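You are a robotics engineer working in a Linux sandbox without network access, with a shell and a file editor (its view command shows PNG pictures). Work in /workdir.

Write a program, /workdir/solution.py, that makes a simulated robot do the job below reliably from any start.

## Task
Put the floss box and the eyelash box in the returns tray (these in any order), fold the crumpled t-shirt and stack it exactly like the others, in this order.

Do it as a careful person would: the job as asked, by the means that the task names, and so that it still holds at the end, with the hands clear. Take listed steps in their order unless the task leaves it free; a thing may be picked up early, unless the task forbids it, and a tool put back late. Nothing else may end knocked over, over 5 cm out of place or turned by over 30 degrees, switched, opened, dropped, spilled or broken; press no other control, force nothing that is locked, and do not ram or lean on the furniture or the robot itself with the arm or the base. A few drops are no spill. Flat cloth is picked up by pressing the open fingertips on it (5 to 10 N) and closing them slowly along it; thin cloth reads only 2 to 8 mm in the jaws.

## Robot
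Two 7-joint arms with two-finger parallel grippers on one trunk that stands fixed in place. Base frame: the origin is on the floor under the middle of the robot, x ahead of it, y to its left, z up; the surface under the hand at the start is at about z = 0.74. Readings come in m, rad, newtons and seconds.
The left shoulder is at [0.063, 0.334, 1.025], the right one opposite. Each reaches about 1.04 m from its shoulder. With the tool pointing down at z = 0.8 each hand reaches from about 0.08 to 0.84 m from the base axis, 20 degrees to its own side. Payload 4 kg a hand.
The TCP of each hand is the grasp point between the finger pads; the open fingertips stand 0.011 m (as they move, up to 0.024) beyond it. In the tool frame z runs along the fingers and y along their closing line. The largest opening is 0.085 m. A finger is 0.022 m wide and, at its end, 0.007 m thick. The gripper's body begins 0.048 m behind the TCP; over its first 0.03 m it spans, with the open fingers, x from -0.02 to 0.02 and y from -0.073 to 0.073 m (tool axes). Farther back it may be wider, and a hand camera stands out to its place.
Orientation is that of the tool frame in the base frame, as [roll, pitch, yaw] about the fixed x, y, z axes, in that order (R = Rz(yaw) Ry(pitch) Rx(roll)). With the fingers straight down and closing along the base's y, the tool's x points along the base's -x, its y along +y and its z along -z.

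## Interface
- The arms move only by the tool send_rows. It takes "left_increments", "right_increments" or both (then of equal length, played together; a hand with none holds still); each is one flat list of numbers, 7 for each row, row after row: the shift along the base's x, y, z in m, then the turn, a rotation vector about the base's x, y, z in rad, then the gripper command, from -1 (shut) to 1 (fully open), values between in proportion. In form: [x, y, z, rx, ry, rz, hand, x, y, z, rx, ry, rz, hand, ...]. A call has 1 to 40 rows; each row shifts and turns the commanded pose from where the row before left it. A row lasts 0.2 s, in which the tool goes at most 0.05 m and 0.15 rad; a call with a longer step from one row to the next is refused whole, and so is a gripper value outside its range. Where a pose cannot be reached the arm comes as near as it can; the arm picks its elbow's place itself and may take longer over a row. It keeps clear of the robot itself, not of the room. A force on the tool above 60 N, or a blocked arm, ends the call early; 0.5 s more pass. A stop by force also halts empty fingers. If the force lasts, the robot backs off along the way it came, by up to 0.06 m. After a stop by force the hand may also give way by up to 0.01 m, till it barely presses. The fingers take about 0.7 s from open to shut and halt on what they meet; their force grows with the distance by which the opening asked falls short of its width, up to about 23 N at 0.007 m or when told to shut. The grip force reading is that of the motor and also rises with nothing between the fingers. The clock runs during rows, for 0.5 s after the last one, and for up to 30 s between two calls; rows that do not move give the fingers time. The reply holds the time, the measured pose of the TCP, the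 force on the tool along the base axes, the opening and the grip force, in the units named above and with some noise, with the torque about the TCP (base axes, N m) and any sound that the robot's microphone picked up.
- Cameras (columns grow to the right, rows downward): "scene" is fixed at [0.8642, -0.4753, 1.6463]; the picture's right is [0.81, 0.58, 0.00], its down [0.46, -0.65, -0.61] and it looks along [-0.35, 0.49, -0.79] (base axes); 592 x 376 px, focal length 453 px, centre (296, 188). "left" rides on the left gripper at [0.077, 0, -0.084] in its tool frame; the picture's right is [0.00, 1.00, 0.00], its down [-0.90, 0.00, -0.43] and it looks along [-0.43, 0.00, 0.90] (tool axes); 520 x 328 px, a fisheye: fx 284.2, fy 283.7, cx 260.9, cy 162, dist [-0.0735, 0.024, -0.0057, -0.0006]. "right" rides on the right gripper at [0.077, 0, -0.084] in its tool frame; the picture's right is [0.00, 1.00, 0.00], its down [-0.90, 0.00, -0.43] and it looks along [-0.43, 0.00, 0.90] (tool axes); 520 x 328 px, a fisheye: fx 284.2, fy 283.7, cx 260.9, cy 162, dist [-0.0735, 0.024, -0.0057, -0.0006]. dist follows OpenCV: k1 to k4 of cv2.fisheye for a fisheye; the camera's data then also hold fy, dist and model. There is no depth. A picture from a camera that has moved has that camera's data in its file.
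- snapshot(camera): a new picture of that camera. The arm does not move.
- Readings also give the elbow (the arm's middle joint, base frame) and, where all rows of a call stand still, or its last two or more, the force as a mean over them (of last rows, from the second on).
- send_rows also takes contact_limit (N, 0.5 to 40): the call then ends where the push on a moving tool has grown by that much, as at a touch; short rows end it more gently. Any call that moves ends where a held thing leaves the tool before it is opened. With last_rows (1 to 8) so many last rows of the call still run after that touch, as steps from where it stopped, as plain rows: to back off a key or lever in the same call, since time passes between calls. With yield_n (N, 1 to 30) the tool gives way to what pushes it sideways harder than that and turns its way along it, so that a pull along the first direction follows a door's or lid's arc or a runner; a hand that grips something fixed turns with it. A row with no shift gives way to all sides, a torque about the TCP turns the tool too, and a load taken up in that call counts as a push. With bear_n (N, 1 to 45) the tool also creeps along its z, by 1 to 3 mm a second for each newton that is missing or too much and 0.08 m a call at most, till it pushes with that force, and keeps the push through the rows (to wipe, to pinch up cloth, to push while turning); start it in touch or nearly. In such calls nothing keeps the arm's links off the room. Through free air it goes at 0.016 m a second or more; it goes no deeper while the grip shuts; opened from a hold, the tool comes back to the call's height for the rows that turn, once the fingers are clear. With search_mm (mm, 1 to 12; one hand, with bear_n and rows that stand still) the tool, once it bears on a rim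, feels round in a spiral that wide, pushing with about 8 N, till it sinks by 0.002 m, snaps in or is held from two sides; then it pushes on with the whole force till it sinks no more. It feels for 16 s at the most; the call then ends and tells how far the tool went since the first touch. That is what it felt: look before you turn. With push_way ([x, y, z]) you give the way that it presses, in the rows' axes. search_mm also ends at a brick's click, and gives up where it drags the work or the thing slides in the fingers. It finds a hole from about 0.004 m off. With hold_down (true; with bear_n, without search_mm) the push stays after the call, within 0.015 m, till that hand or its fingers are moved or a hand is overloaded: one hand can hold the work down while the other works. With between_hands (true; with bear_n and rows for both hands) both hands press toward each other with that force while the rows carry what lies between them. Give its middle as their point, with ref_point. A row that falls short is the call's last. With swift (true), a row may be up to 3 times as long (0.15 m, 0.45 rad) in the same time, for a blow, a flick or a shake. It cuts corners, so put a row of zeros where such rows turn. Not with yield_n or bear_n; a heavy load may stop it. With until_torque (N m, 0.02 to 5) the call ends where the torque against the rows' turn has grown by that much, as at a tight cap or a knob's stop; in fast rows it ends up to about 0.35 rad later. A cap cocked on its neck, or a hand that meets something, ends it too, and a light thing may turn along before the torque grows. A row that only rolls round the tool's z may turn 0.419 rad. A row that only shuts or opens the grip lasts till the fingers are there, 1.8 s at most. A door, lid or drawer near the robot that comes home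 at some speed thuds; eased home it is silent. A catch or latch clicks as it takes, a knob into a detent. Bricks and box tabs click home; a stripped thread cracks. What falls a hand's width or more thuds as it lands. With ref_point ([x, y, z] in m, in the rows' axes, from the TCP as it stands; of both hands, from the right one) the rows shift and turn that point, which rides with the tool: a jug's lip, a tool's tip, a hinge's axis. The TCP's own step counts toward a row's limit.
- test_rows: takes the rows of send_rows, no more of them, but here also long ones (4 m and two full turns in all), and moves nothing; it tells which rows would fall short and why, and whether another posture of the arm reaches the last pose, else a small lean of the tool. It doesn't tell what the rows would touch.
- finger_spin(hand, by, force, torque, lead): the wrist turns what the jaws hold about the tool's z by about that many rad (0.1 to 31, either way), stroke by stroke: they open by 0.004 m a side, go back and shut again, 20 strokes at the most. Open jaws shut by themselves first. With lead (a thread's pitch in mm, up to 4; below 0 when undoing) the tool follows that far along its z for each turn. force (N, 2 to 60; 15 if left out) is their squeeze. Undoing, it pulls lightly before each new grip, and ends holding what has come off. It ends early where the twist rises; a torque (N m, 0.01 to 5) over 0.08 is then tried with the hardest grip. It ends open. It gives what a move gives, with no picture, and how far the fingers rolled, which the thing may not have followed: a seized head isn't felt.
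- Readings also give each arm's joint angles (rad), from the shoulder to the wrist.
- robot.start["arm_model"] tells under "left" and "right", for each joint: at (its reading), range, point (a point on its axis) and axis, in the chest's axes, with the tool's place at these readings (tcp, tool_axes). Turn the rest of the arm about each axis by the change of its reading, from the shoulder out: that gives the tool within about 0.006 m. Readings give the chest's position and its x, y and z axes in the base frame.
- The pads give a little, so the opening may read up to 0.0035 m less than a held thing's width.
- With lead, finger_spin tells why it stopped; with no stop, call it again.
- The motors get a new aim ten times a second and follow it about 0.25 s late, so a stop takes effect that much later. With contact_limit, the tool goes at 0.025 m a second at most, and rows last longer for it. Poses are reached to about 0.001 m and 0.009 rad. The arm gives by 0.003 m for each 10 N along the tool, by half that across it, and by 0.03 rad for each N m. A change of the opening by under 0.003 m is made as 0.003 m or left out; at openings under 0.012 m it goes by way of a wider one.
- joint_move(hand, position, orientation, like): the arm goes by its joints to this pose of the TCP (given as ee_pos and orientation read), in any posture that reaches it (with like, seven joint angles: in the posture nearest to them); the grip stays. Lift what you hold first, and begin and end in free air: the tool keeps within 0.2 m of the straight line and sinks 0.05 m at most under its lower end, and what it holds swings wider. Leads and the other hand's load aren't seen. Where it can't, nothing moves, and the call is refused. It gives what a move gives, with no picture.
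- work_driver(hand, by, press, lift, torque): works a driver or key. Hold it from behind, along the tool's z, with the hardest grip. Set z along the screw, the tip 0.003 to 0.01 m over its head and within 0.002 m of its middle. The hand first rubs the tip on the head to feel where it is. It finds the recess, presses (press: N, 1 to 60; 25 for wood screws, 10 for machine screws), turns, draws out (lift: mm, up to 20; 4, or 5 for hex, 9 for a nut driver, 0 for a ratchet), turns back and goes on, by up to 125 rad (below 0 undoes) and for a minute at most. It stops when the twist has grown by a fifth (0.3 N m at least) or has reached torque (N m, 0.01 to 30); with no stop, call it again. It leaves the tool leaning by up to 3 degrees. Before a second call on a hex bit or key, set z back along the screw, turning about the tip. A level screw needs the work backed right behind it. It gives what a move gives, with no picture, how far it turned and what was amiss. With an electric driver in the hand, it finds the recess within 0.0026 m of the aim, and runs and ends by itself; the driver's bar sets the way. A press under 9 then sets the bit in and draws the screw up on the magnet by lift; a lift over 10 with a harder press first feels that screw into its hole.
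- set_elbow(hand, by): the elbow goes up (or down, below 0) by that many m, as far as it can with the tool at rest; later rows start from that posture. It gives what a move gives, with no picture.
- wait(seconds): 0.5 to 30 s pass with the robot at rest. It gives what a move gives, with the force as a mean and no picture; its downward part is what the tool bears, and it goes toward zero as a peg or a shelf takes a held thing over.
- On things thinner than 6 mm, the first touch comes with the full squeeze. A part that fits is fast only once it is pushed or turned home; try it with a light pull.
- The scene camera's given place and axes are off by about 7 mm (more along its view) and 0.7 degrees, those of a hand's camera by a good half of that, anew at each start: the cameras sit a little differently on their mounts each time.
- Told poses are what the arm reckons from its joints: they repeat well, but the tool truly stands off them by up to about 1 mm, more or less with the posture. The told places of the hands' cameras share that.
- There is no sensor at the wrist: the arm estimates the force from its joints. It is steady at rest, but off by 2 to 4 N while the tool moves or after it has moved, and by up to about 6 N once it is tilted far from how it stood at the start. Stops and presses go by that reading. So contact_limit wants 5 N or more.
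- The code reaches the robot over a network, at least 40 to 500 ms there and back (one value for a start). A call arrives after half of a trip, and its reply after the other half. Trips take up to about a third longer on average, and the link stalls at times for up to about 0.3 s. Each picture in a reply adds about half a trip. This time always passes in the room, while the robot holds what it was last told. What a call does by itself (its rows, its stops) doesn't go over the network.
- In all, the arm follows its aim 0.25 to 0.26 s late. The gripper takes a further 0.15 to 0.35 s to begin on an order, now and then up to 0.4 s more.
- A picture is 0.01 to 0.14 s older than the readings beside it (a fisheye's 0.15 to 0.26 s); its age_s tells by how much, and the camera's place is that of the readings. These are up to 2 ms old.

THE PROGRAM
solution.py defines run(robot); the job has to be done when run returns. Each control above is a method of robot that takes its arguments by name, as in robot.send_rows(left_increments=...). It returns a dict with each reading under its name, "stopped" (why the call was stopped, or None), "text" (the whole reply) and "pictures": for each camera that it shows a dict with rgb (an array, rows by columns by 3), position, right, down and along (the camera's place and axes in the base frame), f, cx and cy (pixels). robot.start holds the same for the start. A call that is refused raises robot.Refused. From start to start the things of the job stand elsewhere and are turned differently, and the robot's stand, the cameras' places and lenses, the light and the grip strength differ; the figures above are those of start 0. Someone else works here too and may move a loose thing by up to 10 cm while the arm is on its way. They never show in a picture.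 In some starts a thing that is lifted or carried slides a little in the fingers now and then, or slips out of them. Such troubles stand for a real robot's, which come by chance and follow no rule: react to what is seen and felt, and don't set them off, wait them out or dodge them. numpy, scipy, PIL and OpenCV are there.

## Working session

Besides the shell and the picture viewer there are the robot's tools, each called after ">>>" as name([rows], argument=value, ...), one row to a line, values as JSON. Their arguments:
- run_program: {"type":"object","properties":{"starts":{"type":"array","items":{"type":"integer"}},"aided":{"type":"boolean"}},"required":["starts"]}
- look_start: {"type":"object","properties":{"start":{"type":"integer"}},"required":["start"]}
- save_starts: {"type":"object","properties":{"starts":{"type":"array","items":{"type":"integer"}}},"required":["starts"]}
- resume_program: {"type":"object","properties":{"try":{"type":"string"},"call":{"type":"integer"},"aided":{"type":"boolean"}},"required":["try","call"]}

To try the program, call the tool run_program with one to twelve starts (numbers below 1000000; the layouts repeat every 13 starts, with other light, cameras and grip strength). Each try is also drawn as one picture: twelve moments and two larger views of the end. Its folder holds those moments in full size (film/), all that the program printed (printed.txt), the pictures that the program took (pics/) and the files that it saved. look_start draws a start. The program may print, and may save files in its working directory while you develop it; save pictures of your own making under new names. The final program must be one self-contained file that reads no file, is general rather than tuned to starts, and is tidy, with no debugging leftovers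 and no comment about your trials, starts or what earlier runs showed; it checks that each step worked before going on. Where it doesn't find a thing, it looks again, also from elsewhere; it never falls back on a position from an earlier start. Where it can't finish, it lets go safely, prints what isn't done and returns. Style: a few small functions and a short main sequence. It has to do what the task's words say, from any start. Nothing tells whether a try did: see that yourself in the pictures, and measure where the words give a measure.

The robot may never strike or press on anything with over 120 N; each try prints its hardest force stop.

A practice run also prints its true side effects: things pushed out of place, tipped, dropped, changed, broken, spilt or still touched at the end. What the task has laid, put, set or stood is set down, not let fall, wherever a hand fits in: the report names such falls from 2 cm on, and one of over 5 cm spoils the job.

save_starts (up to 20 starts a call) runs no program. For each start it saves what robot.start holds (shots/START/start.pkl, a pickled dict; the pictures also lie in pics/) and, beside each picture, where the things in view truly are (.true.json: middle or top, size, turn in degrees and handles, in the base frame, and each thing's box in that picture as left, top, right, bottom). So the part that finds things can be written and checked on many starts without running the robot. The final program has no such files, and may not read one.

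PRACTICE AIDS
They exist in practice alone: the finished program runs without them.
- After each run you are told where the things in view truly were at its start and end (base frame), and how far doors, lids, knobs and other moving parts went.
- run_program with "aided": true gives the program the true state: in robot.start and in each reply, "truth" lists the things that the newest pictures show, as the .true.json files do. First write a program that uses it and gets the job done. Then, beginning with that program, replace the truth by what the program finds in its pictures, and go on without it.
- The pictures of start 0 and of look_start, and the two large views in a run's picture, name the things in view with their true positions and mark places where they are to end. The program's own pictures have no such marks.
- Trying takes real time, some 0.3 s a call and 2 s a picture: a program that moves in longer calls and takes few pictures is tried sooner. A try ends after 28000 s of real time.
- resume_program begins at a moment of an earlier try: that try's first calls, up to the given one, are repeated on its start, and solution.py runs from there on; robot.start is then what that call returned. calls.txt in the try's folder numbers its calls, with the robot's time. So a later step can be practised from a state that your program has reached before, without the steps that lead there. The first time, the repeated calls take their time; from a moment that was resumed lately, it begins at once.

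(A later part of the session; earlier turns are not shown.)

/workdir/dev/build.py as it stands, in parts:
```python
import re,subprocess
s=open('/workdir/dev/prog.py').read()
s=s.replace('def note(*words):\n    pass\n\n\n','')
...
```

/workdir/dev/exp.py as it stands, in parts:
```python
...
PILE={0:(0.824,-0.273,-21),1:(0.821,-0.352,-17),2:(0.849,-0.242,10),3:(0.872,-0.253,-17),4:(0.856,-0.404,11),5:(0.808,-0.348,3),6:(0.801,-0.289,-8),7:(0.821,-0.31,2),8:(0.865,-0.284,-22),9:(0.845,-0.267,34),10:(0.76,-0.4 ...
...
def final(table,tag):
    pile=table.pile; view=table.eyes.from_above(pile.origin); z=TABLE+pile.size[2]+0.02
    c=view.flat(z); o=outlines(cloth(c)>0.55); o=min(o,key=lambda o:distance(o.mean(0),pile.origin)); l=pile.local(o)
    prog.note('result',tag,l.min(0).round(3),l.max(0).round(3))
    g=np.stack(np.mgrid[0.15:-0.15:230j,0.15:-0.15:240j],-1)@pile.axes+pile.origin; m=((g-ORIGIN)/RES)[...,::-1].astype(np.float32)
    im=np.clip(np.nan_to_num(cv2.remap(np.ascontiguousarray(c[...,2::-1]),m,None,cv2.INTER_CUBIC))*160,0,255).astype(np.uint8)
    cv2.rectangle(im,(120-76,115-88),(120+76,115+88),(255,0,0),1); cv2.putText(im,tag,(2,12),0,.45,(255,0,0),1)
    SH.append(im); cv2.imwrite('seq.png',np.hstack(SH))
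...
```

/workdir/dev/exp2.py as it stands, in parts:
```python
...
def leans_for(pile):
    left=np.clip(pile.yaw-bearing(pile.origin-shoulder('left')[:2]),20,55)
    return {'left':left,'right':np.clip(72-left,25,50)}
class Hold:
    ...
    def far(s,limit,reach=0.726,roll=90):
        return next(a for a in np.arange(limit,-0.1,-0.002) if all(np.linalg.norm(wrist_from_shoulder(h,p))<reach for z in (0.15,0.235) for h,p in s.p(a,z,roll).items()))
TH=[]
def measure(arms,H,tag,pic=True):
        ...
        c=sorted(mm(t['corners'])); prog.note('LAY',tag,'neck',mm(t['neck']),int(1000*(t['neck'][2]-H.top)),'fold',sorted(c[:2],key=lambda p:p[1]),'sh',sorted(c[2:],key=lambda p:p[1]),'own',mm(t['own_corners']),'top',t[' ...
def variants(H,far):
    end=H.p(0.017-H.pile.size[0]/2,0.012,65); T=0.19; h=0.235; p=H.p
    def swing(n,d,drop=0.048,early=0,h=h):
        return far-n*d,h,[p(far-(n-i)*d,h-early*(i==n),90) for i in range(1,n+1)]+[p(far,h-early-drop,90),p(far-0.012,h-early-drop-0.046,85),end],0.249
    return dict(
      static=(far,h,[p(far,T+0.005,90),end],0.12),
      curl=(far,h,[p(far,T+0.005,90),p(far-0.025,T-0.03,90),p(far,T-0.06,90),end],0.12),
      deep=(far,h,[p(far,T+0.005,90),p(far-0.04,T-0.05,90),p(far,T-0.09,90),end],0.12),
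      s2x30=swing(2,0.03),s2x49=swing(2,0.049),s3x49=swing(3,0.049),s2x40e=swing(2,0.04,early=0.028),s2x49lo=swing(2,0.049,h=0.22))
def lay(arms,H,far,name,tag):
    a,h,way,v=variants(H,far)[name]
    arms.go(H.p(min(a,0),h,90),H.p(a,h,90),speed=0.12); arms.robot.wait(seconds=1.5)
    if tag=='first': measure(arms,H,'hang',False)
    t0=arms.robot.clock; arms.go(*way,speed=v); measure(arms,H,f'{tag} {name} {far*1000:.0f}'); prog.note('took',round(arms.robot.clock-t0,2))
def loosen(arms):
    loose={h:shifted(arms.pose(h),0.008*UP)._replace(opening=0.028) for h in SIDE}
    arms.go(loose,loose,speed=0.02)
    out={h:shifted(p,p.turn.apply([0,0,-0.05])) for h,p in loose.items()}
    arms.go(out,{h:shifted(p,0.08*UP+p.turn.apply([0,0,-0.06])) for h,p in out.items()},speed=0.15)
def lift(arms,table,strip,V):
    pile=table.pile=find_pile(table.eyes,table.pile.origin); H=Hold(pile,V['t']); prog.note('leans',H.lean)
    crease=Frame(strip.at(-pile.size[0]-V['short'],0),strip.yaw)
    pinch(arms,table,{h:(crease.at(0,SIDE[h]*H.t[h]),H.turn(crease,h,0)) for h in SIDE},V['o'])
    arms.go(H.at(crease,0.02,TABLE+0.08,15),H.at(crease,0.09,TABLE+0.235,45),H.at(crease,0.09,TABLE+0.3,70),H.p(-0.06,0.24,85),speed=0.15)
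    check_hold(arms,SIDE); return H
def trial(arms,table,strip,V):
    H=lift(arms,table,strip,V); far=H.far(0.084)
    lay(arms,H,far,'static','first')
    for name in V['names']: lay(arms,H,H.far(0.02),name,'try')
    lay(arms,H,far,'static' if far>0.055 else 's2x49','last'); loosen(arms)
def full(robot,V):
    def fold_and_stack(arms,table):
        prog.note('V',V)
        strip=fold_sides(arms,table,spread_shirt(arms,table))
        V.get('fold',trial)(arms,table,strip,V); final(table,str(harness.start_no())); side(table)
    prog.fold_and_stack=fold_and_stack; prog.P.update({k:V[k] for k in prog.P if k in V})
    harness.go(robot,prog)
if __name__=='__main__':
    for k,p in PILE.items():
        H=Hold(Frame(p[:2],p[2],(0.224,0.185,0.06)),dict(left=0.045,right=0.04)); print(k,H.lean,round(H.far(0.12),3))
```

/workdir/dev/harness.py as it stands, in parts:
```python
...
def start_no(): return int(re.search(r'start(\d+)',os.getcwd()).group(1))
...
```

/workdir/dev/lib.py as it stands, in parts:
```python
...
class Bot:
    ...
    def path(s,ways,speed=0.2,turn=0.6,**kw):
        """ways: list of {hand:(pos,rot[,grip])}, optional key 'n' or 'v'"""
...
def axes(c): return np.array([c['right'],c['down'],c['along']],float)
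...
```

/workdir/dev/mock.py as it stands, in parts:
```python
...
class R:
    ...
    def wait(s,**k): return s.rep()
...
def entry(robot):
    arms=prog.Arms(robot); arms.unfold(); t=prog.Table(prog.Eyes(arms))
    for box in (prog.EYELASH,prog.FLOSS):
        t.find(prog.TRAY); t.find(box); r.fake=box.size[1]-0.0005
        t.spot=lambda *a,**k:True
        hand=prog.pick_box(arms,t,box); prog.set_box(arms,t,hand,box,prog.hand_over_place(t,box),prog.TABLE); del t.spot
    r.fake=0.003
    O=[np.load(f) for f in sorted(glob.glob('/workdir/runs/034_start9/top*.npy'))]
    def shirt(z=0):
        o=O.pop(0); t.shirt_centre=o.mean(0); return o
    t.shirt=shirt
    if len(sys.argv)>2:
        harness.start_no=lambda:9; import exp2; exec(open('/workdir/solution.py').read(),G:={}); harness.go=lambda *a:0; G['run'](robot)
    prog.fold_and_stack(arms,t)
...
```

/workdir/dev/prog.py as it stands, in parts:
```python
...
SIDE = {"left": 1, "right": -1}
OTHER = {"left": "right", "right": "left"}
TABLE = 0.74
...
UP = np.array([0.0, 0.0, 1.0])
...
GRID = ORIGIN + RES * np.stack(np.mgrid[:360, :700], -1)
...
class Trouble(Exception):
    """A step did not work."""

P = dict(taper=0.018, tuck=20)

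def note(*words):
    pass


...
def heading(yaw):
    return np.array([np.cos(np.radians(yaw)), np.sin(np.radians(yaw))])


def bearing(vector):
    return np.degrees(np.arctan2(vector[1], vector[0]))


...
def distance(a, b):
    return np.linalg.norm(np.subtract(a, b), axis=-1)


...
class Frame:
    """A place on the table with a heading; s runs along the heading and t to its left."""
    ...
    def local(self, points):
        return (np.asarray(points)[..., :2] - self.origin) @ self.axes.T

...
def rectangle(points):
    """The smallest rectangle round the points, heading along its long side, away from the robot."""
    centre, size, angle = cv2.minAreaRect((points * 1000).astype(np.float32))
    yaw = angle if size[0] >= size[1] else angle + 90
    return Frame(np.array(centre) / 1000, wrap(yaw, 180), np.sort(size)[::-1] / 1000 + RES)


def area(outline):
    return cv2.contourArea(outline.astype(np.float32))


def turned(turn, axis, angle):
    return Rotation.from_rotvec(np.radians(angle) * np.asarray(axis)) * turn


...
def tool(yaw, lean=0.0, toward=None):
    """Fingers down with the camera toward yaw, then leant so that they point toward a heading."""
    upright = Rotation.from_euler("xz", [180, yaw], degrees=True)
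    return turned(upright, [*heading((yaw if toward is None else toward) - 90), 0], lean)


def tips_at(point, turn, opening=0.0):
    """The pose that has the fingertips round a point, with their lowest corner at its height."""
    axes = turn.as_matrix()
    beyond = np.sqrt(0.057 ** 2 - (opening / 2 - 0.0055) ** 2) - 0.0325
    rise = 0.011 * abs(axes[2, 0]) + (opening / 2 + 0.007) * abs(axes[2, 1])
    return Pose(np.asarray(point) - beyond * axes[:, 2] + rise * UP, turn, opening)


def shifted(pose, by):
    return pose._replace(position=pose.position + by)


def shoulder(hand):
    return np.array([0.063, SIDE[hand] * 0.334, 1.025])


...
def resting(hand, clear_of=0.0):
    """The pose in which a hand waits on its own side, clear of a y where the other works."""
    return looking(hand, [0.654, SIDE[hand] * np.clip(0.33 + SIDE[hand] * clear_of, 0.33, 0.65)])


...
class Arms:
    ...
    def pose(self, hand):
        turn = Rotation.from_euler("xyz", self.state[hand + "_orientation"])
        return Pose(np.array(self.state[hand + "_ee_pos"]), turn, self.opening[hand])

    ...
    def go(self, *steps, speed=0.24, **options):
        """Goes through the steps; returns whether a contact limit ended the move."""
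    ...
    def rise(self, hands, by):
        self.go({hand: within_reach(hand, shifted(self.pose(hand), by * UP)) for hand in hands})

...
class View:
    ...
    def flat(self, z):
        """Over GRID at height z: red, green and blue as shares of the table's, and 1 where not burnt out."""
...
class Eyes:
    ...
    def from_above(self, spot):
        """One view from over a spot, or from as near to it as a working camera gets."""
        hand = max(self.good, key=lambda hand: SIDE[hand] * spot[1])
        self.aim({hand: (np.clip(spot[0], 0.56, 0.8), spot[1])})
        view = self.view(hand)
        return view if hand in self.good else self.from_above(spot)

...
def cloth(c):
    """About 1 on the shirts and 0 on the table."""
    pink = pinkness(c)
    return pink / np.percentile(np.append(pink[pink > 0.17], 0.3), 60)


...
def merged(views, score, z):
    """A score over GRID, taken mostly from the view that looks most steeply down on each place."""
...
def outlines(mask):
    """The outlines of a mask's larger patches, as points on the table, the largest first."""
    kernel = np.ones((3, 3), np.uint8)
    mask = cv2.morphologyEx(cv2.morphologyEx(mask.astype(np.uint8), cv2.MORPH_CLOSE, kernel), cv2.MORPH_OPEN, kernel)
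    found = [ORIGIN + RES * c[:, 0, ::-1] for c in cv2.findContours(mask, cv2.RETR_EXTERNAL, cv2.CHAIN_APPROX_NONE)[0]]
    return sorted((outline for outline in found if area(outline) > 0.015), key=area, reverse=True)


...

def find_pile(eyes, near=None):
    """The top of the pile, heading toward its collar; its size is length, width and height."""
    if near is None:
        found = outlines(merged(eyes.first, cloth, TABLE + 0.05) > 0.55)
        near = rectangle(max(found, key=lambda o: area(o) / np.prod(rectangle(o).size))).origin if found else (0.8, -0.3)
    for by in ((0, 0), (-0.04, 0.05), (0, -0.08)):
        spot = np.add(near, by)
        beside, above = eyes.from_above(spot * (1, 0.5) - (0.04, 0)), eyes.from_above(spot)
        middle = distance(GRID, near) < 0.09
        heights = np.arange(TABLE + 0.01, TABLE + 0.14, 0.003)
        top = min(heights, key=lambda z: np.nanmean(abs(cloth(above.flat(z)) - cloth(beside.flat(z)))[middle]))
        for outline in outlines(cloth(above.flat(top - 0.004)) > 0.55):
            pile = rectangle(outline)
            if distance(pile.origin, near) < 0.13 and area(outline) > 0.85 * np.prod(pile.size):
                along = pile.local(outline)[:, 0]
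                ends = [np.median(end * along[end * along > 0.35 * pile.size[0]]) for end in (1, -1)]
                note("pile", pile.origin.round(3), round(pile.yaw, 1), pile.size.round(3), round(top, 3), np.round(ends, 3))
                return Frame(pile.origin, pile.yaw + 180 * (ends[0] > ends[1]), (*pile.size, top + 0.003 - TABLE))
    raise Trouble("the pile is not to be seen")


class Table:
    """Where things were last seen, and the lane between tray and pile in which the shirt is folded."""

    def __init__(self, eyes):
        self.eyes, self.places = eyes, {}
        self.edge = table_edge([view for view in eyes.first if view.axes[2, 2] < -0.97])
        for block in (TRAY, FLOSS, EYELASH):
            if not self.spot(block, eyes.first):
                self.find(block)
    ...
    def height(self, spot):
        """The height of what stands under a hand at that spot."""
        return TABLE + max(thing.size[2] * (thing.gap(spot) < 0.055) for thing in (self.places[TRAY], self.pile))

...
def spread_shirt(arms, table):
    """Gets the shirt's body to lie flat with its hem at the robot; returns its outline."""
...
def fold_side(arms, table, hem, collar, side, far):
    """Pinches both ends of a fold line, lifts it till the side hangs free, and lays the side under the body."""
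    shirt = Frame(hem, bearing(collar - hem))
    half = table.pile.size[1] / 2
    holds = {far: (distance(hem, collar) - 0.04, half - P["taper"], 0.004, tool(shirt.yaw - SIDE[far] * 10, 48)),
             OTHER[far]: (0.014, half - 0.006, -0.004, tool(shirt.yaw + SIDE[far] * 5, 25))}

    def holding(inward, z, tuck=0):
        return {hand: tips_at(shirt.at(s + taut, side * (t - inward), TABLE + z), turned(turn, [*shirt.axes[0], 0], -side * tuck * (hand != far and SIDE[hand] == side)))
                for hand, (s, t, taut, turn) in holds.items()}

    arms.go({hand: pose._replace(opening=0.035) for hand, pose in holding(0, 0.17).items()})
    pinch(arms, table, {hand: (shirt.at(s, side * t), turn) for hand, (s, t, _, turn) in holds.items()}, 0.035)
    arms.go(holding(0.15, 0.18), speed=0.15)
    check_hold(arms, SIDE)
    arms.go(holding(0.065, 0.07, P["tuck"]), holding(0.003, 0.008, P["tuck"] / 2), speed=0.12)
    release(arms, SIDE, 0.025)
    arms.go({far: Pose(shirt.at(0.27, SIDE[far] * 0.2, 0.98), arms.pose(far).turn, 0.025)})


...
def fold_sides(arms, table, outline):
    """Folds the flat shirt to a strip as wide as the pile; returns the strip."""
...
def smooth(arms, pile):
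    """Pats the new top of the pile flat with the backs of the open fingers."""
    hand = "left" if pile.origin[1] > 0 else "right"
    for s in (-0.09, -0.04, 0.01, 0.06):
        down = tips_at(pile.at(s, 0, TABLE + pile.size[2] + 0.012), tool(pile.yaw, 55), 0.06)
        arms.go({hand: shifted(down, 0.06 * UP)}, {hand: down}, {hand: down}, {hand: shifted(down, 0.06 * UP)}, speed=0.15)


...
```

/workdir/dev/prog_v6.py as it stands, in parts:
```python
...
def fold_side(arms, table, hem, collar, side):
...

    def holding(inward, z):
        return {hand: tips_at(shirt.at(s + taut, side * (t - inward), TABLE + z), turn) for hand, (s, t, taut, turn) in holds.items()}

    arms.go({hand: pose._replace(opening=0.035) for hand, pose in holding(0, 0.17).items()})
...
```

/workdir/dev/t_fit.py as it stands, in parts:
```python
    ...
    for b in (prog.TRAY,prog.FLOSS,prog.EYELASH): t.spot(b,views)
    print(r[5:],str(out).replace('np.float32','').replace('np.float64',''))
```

View /workdir/tmp/z.png

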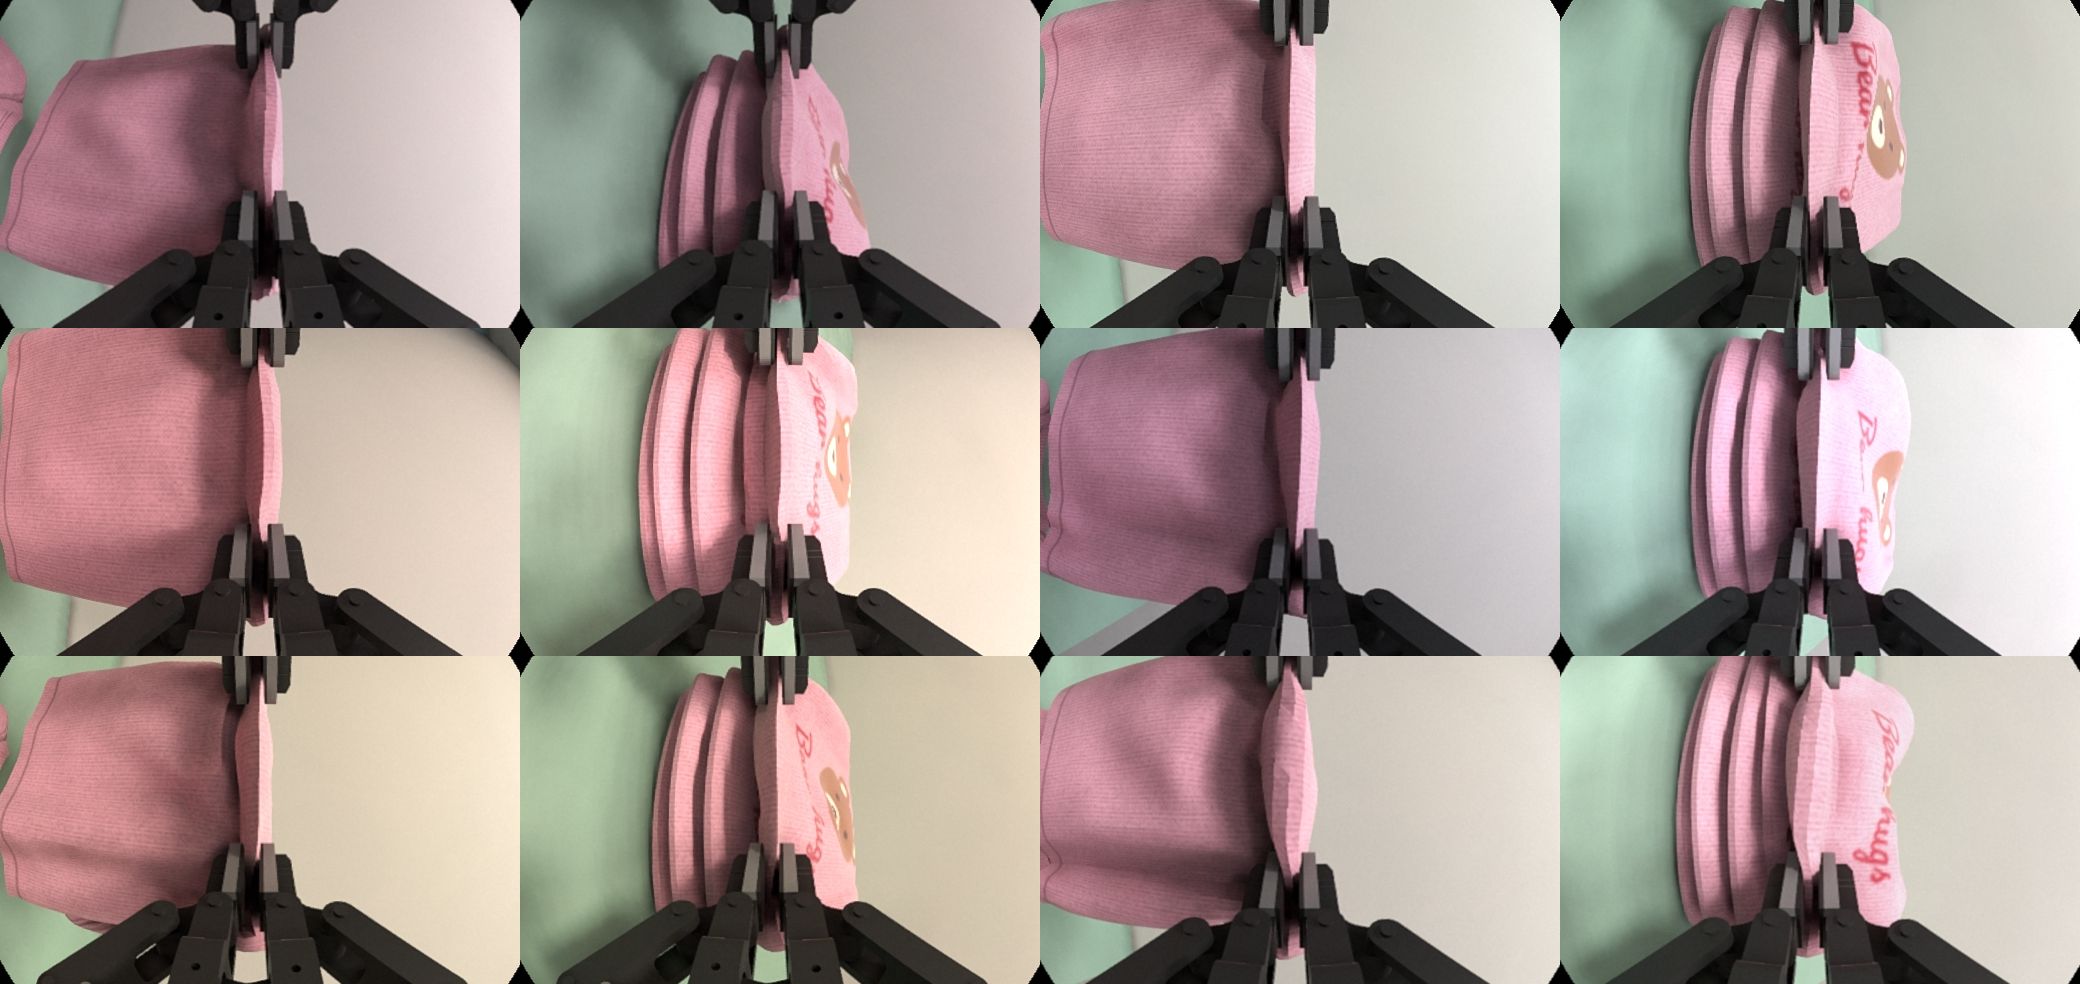

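```bash
cd /workdir && python3 - <<'E'
s=open('dev/prog.py').read()
s=s.replace('''    def holding(inward, z, tuck=0):
        return {hand: tips_at(shirt.at(s + taut, side * (t - inward), TABLE + z), turned(turn, [*shirt.axes[0], 0], -side * tuck * (hand != far and SIDE[hand] == side)))
                for hand, (s, t, taut, turn) in holds.items()}
''','''    def holding(inward, z):
        return {hand: tips_at(shirt.at(s + taut, side * (t - inward), TABLE + z), turn) for hand, (s, t, taut, turn) in holds.items()}
''').replace('holding(0.065, 0.07, P["tuck"]), holding(0.003, 0.008, P["tuck"] / 2)','holding(*P["mid"]), holding(0.003, 0.008)')
s=s.replace('P = dict(taper=0.018, tuck=20)','P = dict(taper=0.02, mid=(0.065, 0.07))')
old=s[s.index('def find_pile('):s.index('class Table:')]
new='''def find_pile(eyes, near=None, top=None):
    """The top of the pile, heading toward its collar; its size is length, width and height."""
    if near is None:
        found = outlines(merged(eyes.first, cloth, TABLE + 0.05) > 0.55)
        near = rectangle(max(found, key=lambda o: area(o) / np.prod(rectangle(o).size))).origin if found else (0.8, -0.3)
    for by in ((0, 0), (-0.04, 0.05), (0, -0.08)):
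        spot = np.add(near, by)
        above = eyes.from_above(spot)
        z = top or level_of(near, above, eyes.from_above(spot * (1, 0.5) - (0.04, 0))) + 0.005
        for outline in outlines(cloth(above.flat(z - 0.009)) > 0.55):
            pile = rectangle(outline)
            if distance(pile.origin, near) < 0.13 and area(outline) > 0.85 * np.prod(pile.size):
                along = pile.local(outline)[:, 0]
                ends = [np.median(end * along[end * along > 0.35 * pile.size[0]]) for end in (1, -1)]
                note("pile", pile.origin.round(3), round(pile.yaw, 1), pile.size.round(3), round(z, 4), np.round(ends, 3))
                return Frame(pile.origin, pile.yaw + 180 * (ends[0] > ends[1]), (*pile.size, z - TABLE))
    raise Trouble("the pile is not to be seen")


def level_of(spot, first, second):
    """The height at which two views agree best about the cloth round a spot."""
    middle = distance(GRID, spot) < 0.09
    return min(np.arange(TABLE + 0.01, TABLE + 0.14, 0.003), key=lambda z: np.nanmean(abs(cloth(first.flat(z)) - cloth(second.flat(z)))[middle]))


def feel_top(arms, pile):
    """The height of the pile's top, felt with the fingertips."""
    hand = "left" if pile.origin[1] > 0 else "right"
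    seen = tips_at(pile.at(-0.07, 0, TABLE + pile.size[2]), tool(0, 25))
    arms.go({hand: shifted(seen, 0.1 * UP), OTHER[hand]: resting(OTHER[hand])}, {hand: shifted(seen, 0.025 * UP)})
    touched = arms.go({hand: shifted(seen, -0.02 * UP)}, contact_limit=6)
    error = arms.pose(hand).position[2] - seen.position[2]
    note("felt", touched, round(TABLE + pile.size[2] + error, 4), arms.state[hand + "_ft_force"])
    arms.rise([hand], 0.1)
    return TABLE + pile.size[2] + touched * error


'''
s=s.replace(old,new)
open('dev/prog.py','w').write(s)

s=open('dev/exp2.py').read()
s=s.replace("np.clip(pile.yaw-bearing(pile.origin-shoulder('left')[:2]),20,55)","np.clip(pile.yaw-bearing(pile.origin-shoulder('left')[:2]),15,55)")
s=s.replace("for z in (0.15,0.235) for h,p","for z in (0.16,0.215) for h,p")
a=s.index('def variants(H'); b=s.index('def loosen')
s=s[:a]+'''def lay(arms,H,L,tag):
    far=H.far(L.get('far',0.055),L['reach']); p=H.p; h=L.get('h',0.215)
    D=L['D'] if 'D' in L else np.clip(3*(0.05-far),0,0.08); n=L.get('n',2)
    run=-D*heading(H.pile.yaw+L.get('side',0))
    back=lambda step,f:{k:shifted(v,[*run*f,0]) for k,v in step.items()}
    first=back(p(far,h,90),1); end=p(0.015-H.pile.size[0]/2,0.012,65)
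    arms.go(p(min(far-D,0),h+0.01,88),first,speed=0.12); arms.robot.wait(seconds=1.5)
    if tag=='first': measure(arms,H,'hang',False)
    if D>0.01:
        e=L.get('e',0.015)
        way=[back(p(far,h-e*(i==n),90),1-i/n) for i in range(1,n+1)]+[p(far-0.008,h-e-0.048,90)]
        way+=[p(far+(0.015-H.pile.size[0]/2-far)*f,(h-e-0.048)*(1-f)+0.012*f,90-25*f) for f in (0.25,0.42,0.57,0.72,0.86)]+[end]; v=0.249
    else: way=[p(far,0.195,90),end]; v=L.get('v',0.12)
    t0=arms.robot.clock; arms.go(*way,speed=v); t0=arms.robot.clock-t0; measure(arms,H,f"{tag} {L['name']} {far*1000:.0f}"); prog.note('took',round(t0,2),'D',D)
def truth(table,tag):
    final(table,tag); t=table.eyes.arms.robot.truth.get('pink t-shirt'); p=PILE[harness.start_no()%13]; f=Frame(p[:2],p[2]); mm=lambda a:(1000*f.local(a)).round().astype(int).tolist()
    if t: prog.note('TRUE',tag,sorted(mm(t['corners'])),'neck',mm(t['neck']),'top',t['top_z'])
def push(arms,table,V):
    pile=table.pile; top=TABLE+pile.size[2]
    for side in (1,-1):
        at=lambda s,t,z:{'right':tips_at(pile.at(s,side*t,top+z),tool(pile.yaw,V['plean']))}
        for s in (0.085,0.05):
            arms.go(at(s,0.14,0.07),at(s,0.14,0.004)); arms.go(at(s,V['pt'],0.004),at(s,V['pt'],0.004),speed=0.05); arms.go(at(s,0.13,0.01),at(s,0.14,0.07),speed=0.1)
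'''+s[b:]
s=s.replace("pile=table.pile=find_pile(table.eyes,table.pile.origin);","pile=table.pile=find_pile(table.eyes,table.pile.origin,feel_top(arms,table.pile));")
a=s.index('def trial('); b=s.index("if __name__")
s=s[:a]+'''def trial(arms,table,strip,V):
    H=lift(arms,table,strip,V)
    for i,L in enumerate(V['lays']): lay(arms,H,L,'try' if i else 'first')
    loosen(arms); truth(table,str(harness.start_no()))
    if len(V['lays'])==1:
        push(arms,table,V); truth(table,'push'); smooth(arms,table.pile); truth(table,'pat')
    side(table)
def full(robot,V):
    def fold_and_stack(arms,table):
        prog.note('V',V)
        V.get('fold',trial)(arms,table,fold_sides(arms,table,spread_shirt(arms,table)),V)
    prog.fold_and_stack=fold_and_stack; prog.P.update({k:V[k] for k in prog.P if k in V})
    harness.go(robot,prog)
if __name__=='__main__':
    for k,p in PILE.items():
        print(k,[round(Hold(Frame(p[:2],p[2],(0.224,0.185,0.06)),dict(left=t,right=0.04)).far(0.12,r),3) for t in (0.045,0.058) for r in (0.71,0.718,0.726)])
'''
open('dev/exp2.py','w').write(s)
E
python3 dev/exp2.py | sed 's/np.float64//g'; cat > solution.py <<'E'
import sys; sys.path.insert(0,'/workdir/dev')
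import exp2,harness
k=harness.start_no(); L=k%13
A=[dict(name='r718',reach=.718,D=.07),dict(name='tan',reach=.726,D=.085,side=35),dict(name='r71',reach=.71,D=.09),dict(name='tan718',reach=.718,D=.085,side=35),
   dict(name='n3',reach=.718,D=.135,n=3),dict(name='stat',reach=.728,D=0),dict(name='early',reach=.718,D=.07,e=.033),dict(name='r70',reach=.70,D=.096,e=.01,h=.205)]
if L==12: A=[a for a in A if 'side' not in a]
j=k//13%4*2
V=dict(t=dict(left=0.058 if L==4 else 0.045,right=0.04),short=0.014,o=0.06,plean=55,pt=(0.085,0.07)[k%2],mid=((0.065,0.07),(0.085,0.06))[k//2%2],
       lays=A[j:]+A[:j] if L in (4,12) else [dict(name='real',reach=.722)])
def run(robot):
    exp2.full(robot,V)
E
sed -i 's/harness.start_no=lambda:9;/harness.start_no=lambda:int(sys.argv[2]);/' dev/mock.py; python3 dev/mock.py 034_start9 9; tail -12 tmp/log.txt | cut -c1-200;  python3 dev/mock.py 034_start9 4; tail -6 tmp/log.txt | cut -c1-200
```

```text
0 [(0.082), (0.09), (0.098), (0.084), (0.092), (0.1)]
1 [(0.04), (0.048), (0.056), (0.044), (0.052), (0.06)]
2 [(0.12), (0.12), (0.12), (0.12), (0.12), (0.12)]
3 [(0.056), (0.064), (0.072), (0.06), (0.068), (0.076)]
4 [(-0.01), (0.004), (0.016), (0.006), (0.018), (0.032)]
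5 [(0.082), (0.092), (0.102), (0.092), (0.102), (0.112)]
6 [(0.11), (0.118), (0.12), (0.116), (0.12), (0.12)]
7 [(0.094), (0.104), (0.114), (0.104), (0.114), (0.12)]
8 [(0.04), (0.048), (0.056), (0.042), (0.05), (0.058)]
9 [(0.044), (0.058), (0.07), (0.044), (0.058), (0.07)]
10 [(0.036), (0.048), (0.06), (0.052), (0.062), (0.074)]
11 [(0.054), (0.064), (0.074), (0.062), (0.072), (0.082)]
12 [(0.018), (0.026), (0.034), (0.02), (0.028), (0.036)]
[82 0s] leans {'left': 55.0, 'right': 25.0}
[85 0s] hold {'left': (0.003, [0, 0, 0], 0), 'right': (0.003, [0, 0, 0], 0)}
[86 0s] hold {'left': (0.003, [0, 0, 0], 0), 'right': (0.003, [0, 0, 0], 0)}
[92 0s] LAY first real 49 neck [1396, 1793] 2194 fold [[-221, 901], [-18, 1237]] sh [[247, 732], [514, 946]] own [[-124, 1201], [-275, 928], [-47, 935], [373, 1066]] top 1 w [0.003, 0.003]
[92 0s] took 0 D 0.0030000000000000235
[96 0s] result 9 [-0.105 -0.081] [0.1   0.086]
[96 0s] TRUE 9 [[-221, 901], [-18, 1237], [247, 732], [514, 946]] neck [1396, 1793] top 1
[110 0s] result push [-0.105 -0.081] [0.1   0.086]
[110 0s] TRUE push [[-221, 901], [-18, 1237], [247, 732], [514, 946]] neck [1396, 1793] top 1
[116 0s] result pat [-0.105 -0.081] [0.1   0.086]
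[116 0s] TRUE pat [[-221, 901], [-18, 1237], [247, 732], [514, 946]] neck [1396, 1793] top 1
[119 0s] end real 6 {'name': 'pink t-shirt', 'corners': [[0.741814032001248, 0.8050074846948514, 0.3367448420931942], [0.6398759631427035, 0.4781757654044577, 0.531337960339968], [0.15820074602098688,
[122 0s] took 0 D 0.07
[127 0s] LAY try r70 9 neck [600, 2332] 2194 fold [[-443, 585], [-609, 1030]] sh [[-205, 518], [-238, 780]] own [[-542, 805], [-446, 1269], [-623, 1228], [121, 473]] top 1 w [0.003, 0.003]
[127 0s] took 0 D 0.096
[131 0s] result 4 [-0.105 -0.081] [0.1   0.086]
[131 0s] TRUE 4 [[-609, 1030], [-443, 585], [-238, 780], [-205, 518]] neck [600, 2332] top 1
[134 0s] end real 6 {'name': 'pink t-shirt', 'corners': [[0.06132233020806588, 0.49042564060580185, 0.741594330094139], [0.4740376119500931, 0.3162517762626559, 0.7742496179167255], [0.555777864748225
```

>>> run_program(starts=[455,456,457,458,459,460,463,464,465,467,472,485], aided=true)

```text
start 455: the program ran to its end; ended at 315 s after 172 calls; force stops 0; side effects: none; picture: runs/046_start455/film.png
truly, at the start (base frame, m): floss box middle [0.592, 0.32, 0.752], turned 15.0 degrees; returns top [0.767, 0.358, 0.744], turned -89.0 degrees; eyelash box middle [0.583, -0.277, 0.75], turned -165.0 degrees; pink t-shirt middle [0.746, 0.118, 0.752], its own corners (two of the hem, then the upper outer ends) [[0.893, 0.18, 0.762], [0.693, 0.121, 0.771], [0.688, -0.119, 0.741], [0.626, 0.206, 0.753]], the middle of its top edge [0.801, 0.107, 0.742], 42% lying open; returns tray middle [0.767, 0.358, 0.76], turned -89.0 degrees
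truly, at the end (base frame, m): floss box middle [0.808, 0.36, 0.756], turned 91.0 degrees; returns top [0.767, 0.358, 0.744], turned -89.0 degrees; eyelash box middle [0.727, 0.362, 0.754], turned 180.0 degrees; pink t-shirt middle [0.801, -0.266, 0.818], its own corners (two of the hem, then the upper outer ends) [[0.899, -0.261, 0.804], [0.859, -0.301, 0.807], [0.857, -0.232, 0.819], [0.814, -0.333, 0.818]], the middle of its top edge [0.909, -0.307, 0.804], 25% lying open; folded pink t-shirt middle [0.824, -0.273, 0.792], turned -111.0 degrees; folded pink t-shirt middle [0.821, -0.273, 0.771], turned -110.0 degrees; folded pink t-shirt middle [0.825, -0.278, 0.75], turned -112.0 degrees; returns tray middle [0.767, 0.358, 0.76], turned -89.0 degrees

start 456: the program ran to its end; ended at 303 s after 156 calls; force stops 0; side effects: none; picture: runs/046_start456/film.png
truly, at the start (base frame, m): floss box middle [0.56, 0.291, 0.752], turned -7.0 degrees; returns top [0.754, 0.329, 0.744], turned -75.0 degrees; eyelash box middle [0.607, -0.238, 0.75], turned 172.0 degrees; pink t-shirt middle [0.715, 0.03, 0.752], its own corners (two of the hem, then the upper outer ends) [[0.812, 0.156, 0.763], [0.667, 0.007, 0.771], [0.78, -0.206, 0.741], [0.568, 0.048, 0.753]], the middle of its top edge [0.769, 0.047, 0.742], 42% lying open; returns tray middle [0.754, 0.329, 0.76], turned -75.0 degrees; folded pink t-shirt middle [0.821, -0.352, 0.792], turned -107.0 degrees; folded pink t-shirt middle [0.819, -0.355, 0.771], turned -106.0 degrees; folded pink t-shirt middle [0.823, -0.36, 0.75], turned -108.0 degrees
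truly, at the end (base frame, m): floss box middle [0.793, 0.341, 0.756], turned 106.0 degrees; returns top [0.754, 0.329, 0.744], turned -75.0 degrees; eyelash box middle [0.715, 0.321, 0.754], turned -166.0 degrees; pink t-shirt middle [0.801, -0.346, 0.816], its own corners (two of the hem, then the upper outer ends) [[0.888, -0.338, 0.809], [0.85, -0.405, 0.805], [0.859, -0.349, 0.808], [0.851, -0.373, 0.826]], the middle of its top edge [0.918, -0.361, 0.804], 29% lying open; folded pink t-shirt middle [0.821, -0.346, 0.792], turned -104.0 degrees; folded pink t-shirt middle [0.819, -0.354, 0.771], turned -105.0 degrees; folded pink t-shirt middle [0.823, -0.359, 0.75], turned -108.0 degrees; returns tray middle [0.754, 0.329, 0.76], turned -75.0 degrees

start 457: the program ran to its end; ended at 303 s after 170 calls; force stops 0; side effects: none; picture: runs/046_start457/film.png
truly, at the start (base frame, m): floss box middle [0.573, 0.348, 0.752], turned 25.0 degrees; returns top [0.758, 0.358, 0.744], turned -56.0 degrees; eyelash box middle [0.572, -0.317, 0.75], turned -167.0 degrees; pink t-shirt middle [0.672, 0.094, 0.752], its own corners (two of the hem, then the upper outer ends) [[0.812, 0.171, 0.763], [0.619, 0.092, 0.771], [0.637, -0.148, 0.741], [0.544, 0.169, 0.753]], the middle of its top edge [0.728, 0.088, 0.742], 42% lying open; returns tray middle [0.758, 0.358, 0.76], turned -56.0 degrees
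truly, at the end (base frame, m): floss box middle [0.791, 0.379, 0.756], turned 124.0 degrees; returns top [0.758, 0.358, 0.744], turned -56.0 degrees; eyelash box middle [0.726, 0.339, 0.754], turned -146.0 degrees; pink t-shirt middle [0.828, -0.247, 0.817], its own corners (two of the hem, then the upper outer ends) [[0.895, -0.196, 0.804], [0.9, -0.282, 0.804], [0.873, -0.218, 0.81], [0.889, -0.264, 0.812]], the middle of its top edge [0.952, -0.222, 0.804], 27% lying open; folded pink t-shirt middle [0.849, -0.242, 0.792], turned -80.0 degrees; folded pink t-shirt middle [0.849, -0.237, 0.771], turned -79.0 degrees; folded pink t-shirt middle [0.857, -0.242, 0.75], turned -81.0 degrees; returns tray middle [0.758, 0.358, 0.76], turned -56.0 degrees
Trying again: a move was stopped: stopped in row 6 (left hand): the held thing left the tool; the commanded pose is now the measured one

start 458: the program ran to its end; ended at 310 s after 158 calls; force stops 0; side effects: none; picture: runs/046_start458/film.png
truly, at the start (base frame, m): floss box middle [0.562, 0.297, 0.752], turned -5.0 degrees; returns top [0.746, 0.31, 0.744], turned -76.0 degrees; eyelash box middle [0.604, -0.387, 0.75], turned -173.0 degrees; pink t-shirt middle [0.701, 0.046, 0.752], its own corners (two of the hem, then the upper outer ends) [[0.856, 0.083, 0.762], [0.649, 0.058, 0.771], [0.603, -0.178, 0.741], [0.597, 0.153, 0.753]], the middle of its top edge [0.753, 0.026, 0.742], 42% lying open; returns tray middle [0.746, 0.31, 0.76], turned -76.0 degrees
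truly, at the end (base frame, m): floss box middle [0.785, 0.321, 0.756], turned 104.0 degrees; returns top [0.746, 0.31, 0.744], turned -76.0 degrees; eyelash box middle [0.708, 0.299, 0.754], turned -166.0 degrees; pink t-shirt middle [0.851, -0.246, 0.818], its own corners (two of the hem, then the upper outer ends) [[0.941, -0.239, 0.804], [0.902, -0.284, 0.805], [0.899, -0.268, 0.804], [0.901, -0.301, 0.829]], the middle of its top edge [0.964, -0.276, 0.804], 26% lying open; folded pink t-shirt middle [0.872, -0.253, 0.792], turned -107.0 degrees; folded pink t-shirt middle [0.869, -0.257, 0.771], turned -106.0 degrees; folded pink t-shirt middle [0.873, -0.262, 0.75], turned -108.0 degrees; returns tray middle [0.746, 0.31, 0.76], turned -76.0 degrees

start 459: the program ran to its end; ended at 312 s after 172 calls; force stops 0; side effects: none; picture: runs/046_start459/film.png
truly, at the start (base frame, m): floss box middle [0.588, 0.247, 0.752], turned -18.0 degrees; returns top [0.753, 0.304, 0.744], turned -64.0 degrees; eyelash box middle [0.616, -0.31, 0.75], turned 159.0 degrees; pink t-shirt middle [0.743, 0.032, 0.752], its own corners (two of the hem, then the upper outer ends) [[0.894, 0.083, 0.762], [0.69, 0.04, 0.771], [0.666, -0.2, 0.741], [0.63, 0.129, 0.753]], the middle of its top edge [0.797, 0.017, 0.742], 42% lying open; returns tray middle [0.753, 0.304, 0.76], turned -64.0 degrees
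truly, at the end (base frame, m): floss box middle [0.79, 0.321, 0.756], turned 116.0 degrees; returns top [0.753, 0.304, 0.744], turned -64.0 degrees; eyelash box middle [0.718, 0.286, 0.754], turned -154.0 degrees; pink t-shirt middle [0.83, -0.401, 0.817], its own corners (two of the hem, then the upper outer ends) [[0.892, -0.324, 0.806], [0.888, -0.388, 0.806], [0.879, -0.377, 0.809], [0.897, -0.358, 0.803]], the middle of its top edge [0.933, -0.379, 0.804], 29% lying open; folded pink t-shirt middle [0.856, -0.404, 0.792], turned -79.0 degrees; folded pink t-shirt middle [0.856, -0.399, 0.771], turned -78.0 degrees; folded pink t-shirt middle [0.864, -0.403, 0.75], turned -81.0 degrees; returns tray middle [0.753, 0.304, 0.76], turned -64.0 degrees

start 460: the program ran to its end; ended at 283 s after 142 calls; force stops 0; side effects: none; picture: runs/046_start460/film.png
truly, at the start (base frame, m): floss box middle [0.583, 0.322, 0.752], turned -11.0 degrees; returns top [0.747, 0.352, 0.744], turned -57.0 degrees; eyelash box middle [0.573, -0.231, 0.75], turned -143.0 degrees; pink t-shirt middle [0.677, 0.02, 0.752], its own corners (two of the hem, then the upper outer ends) [[0.791, 0.131, 0.763], [0.626, 0.004, 0.771], [0.708, -0.222, 0.741], [0.533, 0.058, 0.753]], the middle of its top edge [0.732, 0.03, 0.742], 42% lying open; returns tray middle [0.747, 0.352, 0.76], turned -57.0 degrees
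truly, at the end (base frame, m): floss box middle [0.782, 0.373, 0.756], turned 122.0 degrees; returns top [0.747, 0.352, 0.744], turned -57.0 degrees; eyelash box middle [0.715, 0.334, 0.754], turned -146.0 degrees; pink t-shirt middle [0.788, -0.35, 0.816], its own corners (two of the hem, then the upper outer ends) [[0.875, -0.328, 0.805], [0.871, -0.369, 0.809], [0.832, -0.343, 0.808], [0.837, -0.382, 0.821]], the middle of its top edge [0.901, -0.352, 0.804], 27% lying open; folded pink t-shirt middle [0.808, -0.348, 0.792], turned -87.0 degrees; folded pink t-shirt middle [0.809, -0.345, 0.771], turned -86.0 degrees; folded pink t-shirt middle [0.816, -0.352, 0.75], turned -89.0 degrees; returns tray middle [0.747, 0.352, 0.76], turned -57.0 degrees

start 463: the program ran to its end; ended at 328 s after 156 calls; force stops 0; side effects: none; picture: runs/046_start463/film.png
truly, at the start (base frame, m): floss box middle [0.552, 0.221, 0.752], turned -20.0 degrees; returns top [0.719, 0.387, 0.744], turned -89.0 degrees; eyelash box middle [0.6, -0.345, 0.75], turned -172.0 degrees; pink t-shirt middle [0.77, 0.035, 0.752], its own corners (two of the hem, then the upper outer ends) [[0.924, 0.075, 0.763], [0.717, 0.046, 0.771], [0.677, -0.191, 0.741], [0.664, 0.14, 0.753]], the middle of its top edge [0.822, 0.016, 0.742], 42% lying open; folded pink t-shirt middle [0.865, -0.284, 0.792], turned -112.0 degrees; folded pink t-shirt middle [0.862, -0.283, 0.771], turned -111.0 degrees; folded pink t-shirt middle [0.866, -0.289, 0.75], turned -113.0 degrees
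truly, at the end (base frame, m): floss box middle [0.758, 0.389, 0.756], turned 90.0 degrees; returns top [0.719, 0.387, 0.744], turned -89.0 degrees; eyelash box middle [0.678, 0.39, 0.754], turned 180.0 degrees; pink t-shirt middle [0.842, -0.271, 0.815], its own corners (two of the hem, then the upper outer ends) [[0.92, -0.277, 0.812], [0.9, -0.321, 0.807], [0.902, -0.261, 0.815], [0.901, -0.304, 0.81]], the middle of its top edge [0.944, -0.304, 0.804], 28% lying open; folded pink t-shirt middle [0.865, -0.284, 0.792], turned -112.0 degrees; folded pink t-shirt middle [0.862, -0.283, 0.771], turned -111.0 degrees; folded pink t-shirt middle [0.866, -0.289, 0.75], turned -113.0 degrees; returns tray middle [0.719, 0.387, 0.76], turned -89.0 degrees

start 464: the program ran to its end; ended at 292 s after 156 calls; force stops 0; side effects: none; picture: runs/046_start464/film.png
truly, at the start (base frame, m): floss box middle [0.563, 0.392, 0.752], turned 8.0 degrees; returns top [0.753, 0.48, 0.744], turned -81.0 degrees; eyelash box middle [0.567, -0.233, 0.75], turned 164.0 degrees; pink t-shirt middle [0.652, 0.161, 0.752], its own corners (two of the hem, then the upper outer ends) [[0.773, 0.264, 0.763], [0.6, 0.148, 0.771], [0.666, -0.083, 0.741], [0.511, 0.209, 0.753]], the middle of its top edge [0.708, 0.166, 0.742], 41% lying open; returns tray middle [0.753, 0.48, 0.76], turned -81.0 degrees
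truly, at the end (base frame, m): floss box middle [0.794, 0.485, 0.756], turned 99.0 degrees; returns top [0.753, 0.48, 0.744], turned -81.0 degrees; eyelash box middle [0.714, 0.473, 0.754], turned -171.0 degrees; pink t-shirt middle [0.844, -0.286, 0.818], its own corners (two of the hem, then the upper outer ends) [[0.879, -0.225, 0.804], [0.919, -0.275, 0.81], [0.908, -0.244, 0.803], [0.897, -0.257, 0.813]], the middle of its top edge [0.937, -0.222, 0.805], 28% lying open; folded pink t-shirt middle [0.845, -0.267, 0.792], turned -56.0 degrees; folded pink t-shirt middle [0.843, -0.272, 0.771], turned -55.0 degrees; folded pink t-shirt middle [0.852, -0.274, 0.75], turned -57.0 degrees; returns tray middle [0.753, 0.48, 0.76], turned -81.0 degrees

start 465: the program ran to its end; ended at 365 s after 169 calls; force stops 0; side effects: none; picture: runs/046_start465/film.png
truly, at the start (base frame, m): floss box middle [0.578, 0.235, 0.752], turned -15.0 degrees; returns top [0.739, 0.258, 0.744], turned -108.0 degrees; eyelash box middle [0.573, -0.362, 0.75], turned 164.0 degrees; pink t-shirt middle [0.743, -0.013, 0.752], its own corners (two of the hem, then the upper outer ends) [[0.876, 0.074, 0.763], [0.69, -0.019, 0.771], [0.726, -0.257, 0.741], [0.61, 0.053, 0.753]], the middle of its top edge [0.799, -0.015, 0.742], 42% lying open; returns tray middle [0.739, 0.258, 0.76], turned -108.0 degrees
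truly, at the end (base frame, m): floss box middle [0.779, 0.248, 0.756], turned 72.0 degrees; returns top [0.739, 0.258, 0.744], turned -108.0 degrees; eyelash box middle [0.703, 0.271, 0.754], turned -18.0 degrees; pink t-shirt middle [0.741, -0.458, 0.818], its own corners (two of the hem, then the upper outer ends) [[0.82, -0.412, 0.812], [0.825, -0.486, 0.807], [0.77, -0.447, 0.808], [0.757, -0.436, 0.825]], the middle of its top edge [0.85, -0.471, 0.804], 24% lying open; folded pink t-shirt middle [0.76, -0.46, 0.792], turned -86.0 degrees; folded pink t-shirt middle [0.761, -0.456, 0.771], turned -85.0 degrees; folded pink t-shirt middle [0.768, -0.463, 0.75], turned -88.0 degrees; returns tray middle [0.739, 0.258, 0.76], turned -108.0 degrees
Trying again: a move was stopped: stopped in row 1 (right hand): the held thing left the tool; the commanded pose is now the measured one

start 467: the program ran to its end; ended at 297 s after 165 calls; force stops 0; side effects: none; picture: runs/046_start467/film.png
truly, at the start (base frame, m): floss box middle [0.604, 0.231, 0.752], turned -15.0 degrees; returns top [0.728, 0.4, 0.744], turned -92.0 degrees; eyelash box middle [0.571, -0.399, 0.75], turned 153.0 degrees; pink t-shirt middle [0.658, 0.046, 0.752], its own corners (two of the hem, then the upper outer ends) [[0.799, 0.119, 0.763], [0.604, 0.045, 0.771], [0.617, -0.196, 0.741], [0.532, 0.124, 0.753]], the middle of its top edge [0.713, 0.039, 0.742], 42% lying open; returns tray middle [0.728, 0.4, 0.76], turned -92.0 degrees
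truly, at the end (base frame, m): floss box middle [0.769, 0.399, 0.756], turned 88.0 degrees; returns top [0.728, 0.4, 0.744], turned -92.0 degrees; eyelash box middle [0.691, 0.404, 0.754], turned 178.0 degrees; pink t-shirt middle [0.808, -0.333, 0.817], its own corners (two of the hem, then the upper outer ends) [[0.892, -0.342, 0.808], [0.862, -0.37, 0.808], [0.857, -0.346, 0.809], [0.86, -0.383, 0.813]], the middle of its top edge [0.906, -0.387, 0.804], 29% lying open; folded pink t-shirt middle [0.83, -0.346, 0.792], turned -122.0 degrees; folded pink t-shirt middle [0.826, -0.341, 0.771], turned -121.0 degrees; folded pink t-shirt middle [0.828, -0.349, 0.75], turned -123.0 degrees; returns tray middle [0.728, 0.4, 0.76], turned -92.0 degrees

start 472: the program ran to its end; ended at 317 s after 184 calls; force stops 0; side effects: none; picture: runs/046_start472/film.png
truly, at the start (base frame, m): floss box middle [0.588, 0.247, 0.752], turned -18.0 degrees; returns top [0.753, 0.304, 0.744], turned -64.0 degrees; eyelash box middle [0.616, -0.31, 0.75], turned 159.0 degrees; pink t-shirt middle [0.743, 0.032, 0.752], its own corners (two of the hem, then the upper outer ends) [[0.894, 0.083, 0.762], [0.69, 0.04, 0.771], [0.666, -0.2, 0.741], [0.63, 0.129, 0.753]], the middle of its top edge [0.797, 0.017, 0.742], 42% lying open; returns tray middle [0.753, 0.304, 0.76], turned -64.0 degrees
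truly, at the end (base frame, m): floss box middle [0.787, 0.319, 0.756], turned 115.0 degrees; returns top [0.753, 0.304, 0.744], turned -64.0 degrees; eyelash box middle [0.716, 0.287, 0.754], turned -155.0 degrees; pink t-shirt middle [0.842, -0.399, 0.817], its own corners (two of the hem, then the upper outer ends) [[0.913, -0.341, 0.807], [0.923, -0.429, 0.807], [0.9, -0.38, 0.809], [0.909, -0.362, 0.808]], the middle of its top edge [0.952, -0.364, 0.804], 30% lying open; folded pink t-shirt middle [0.856, -0.404, 0.792], turned -79.0 degrees; folded pink t-shirt middle [0.856, -0.399, 0.771], turned -78.0 degrees; folded pink t-shirt middle [0.864, -0.403, 0.75], turned -81.0 degrees; returns tray middle [0.753, 0.304, 0.76], turned -64.0 degrees

start 485: the program ran to its end; ended at 379 s after 179 calls; force stops 0; side effects: none; picture: runs/046_start485/film.png
truly, at the start (base frame, m): floss box middle [0.588, 0.247, 0.752], turned -18.0 degrees; returns top [0.753, 0.304, 0.744], turned -64.0 degrees; eyelash box middle [0.616, -0.31, 0.75], turned 159.0 degrees; pink t-shirt middle [0.743, 0.032, 0.752], its own corners (two of the hem, then the upper outer ends) [[0.894, 0.083, 0.762], [0.69, 0.04, 0.771], [0.666, -0.2, 0.741], [0.63, 0.129, 0.753]], the middle of its top edge [0.797, 0.017, 0.742], 42% lying open; returns tray middle [0.753, 0.304, 0.76], turned -64.0 degrees
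truly, at the end (base frame, m): floss box middle [0.788, 0.324, 0.756], turned 116.0 degrees; returns top [0.753, 0.304, 0.744], turned -64.0 degrees; eyelash box middle [0.718, 0.289, 0.754], turned -154.0 degrees; pink t-shirt middle [0.84, -0.402, 0.818], its own corners (two of the hem, then the upper outer ends) [[0.884, -0.336, 0.804], [0.903, -0.41, 0.805], [0.89, -0.395, 0.812], [0.897, -0.357, 0.81]], the middle of its top edge [0.927, -0.384, 0.81], 29% lying open; folded pink t-shirt middle [0.856, -0.404, 0.792], turned -79.0 degrees; folded pink t-shirt middle [0.856, -0.399, 0.771], turned -78.0 degrees; folded pink t-shirt middle [0.864, -0.403, 0.75], turned -81.0 degrees; returns tray middle [0.753, 0.304, 0.76], turned -64.0 degrees
```

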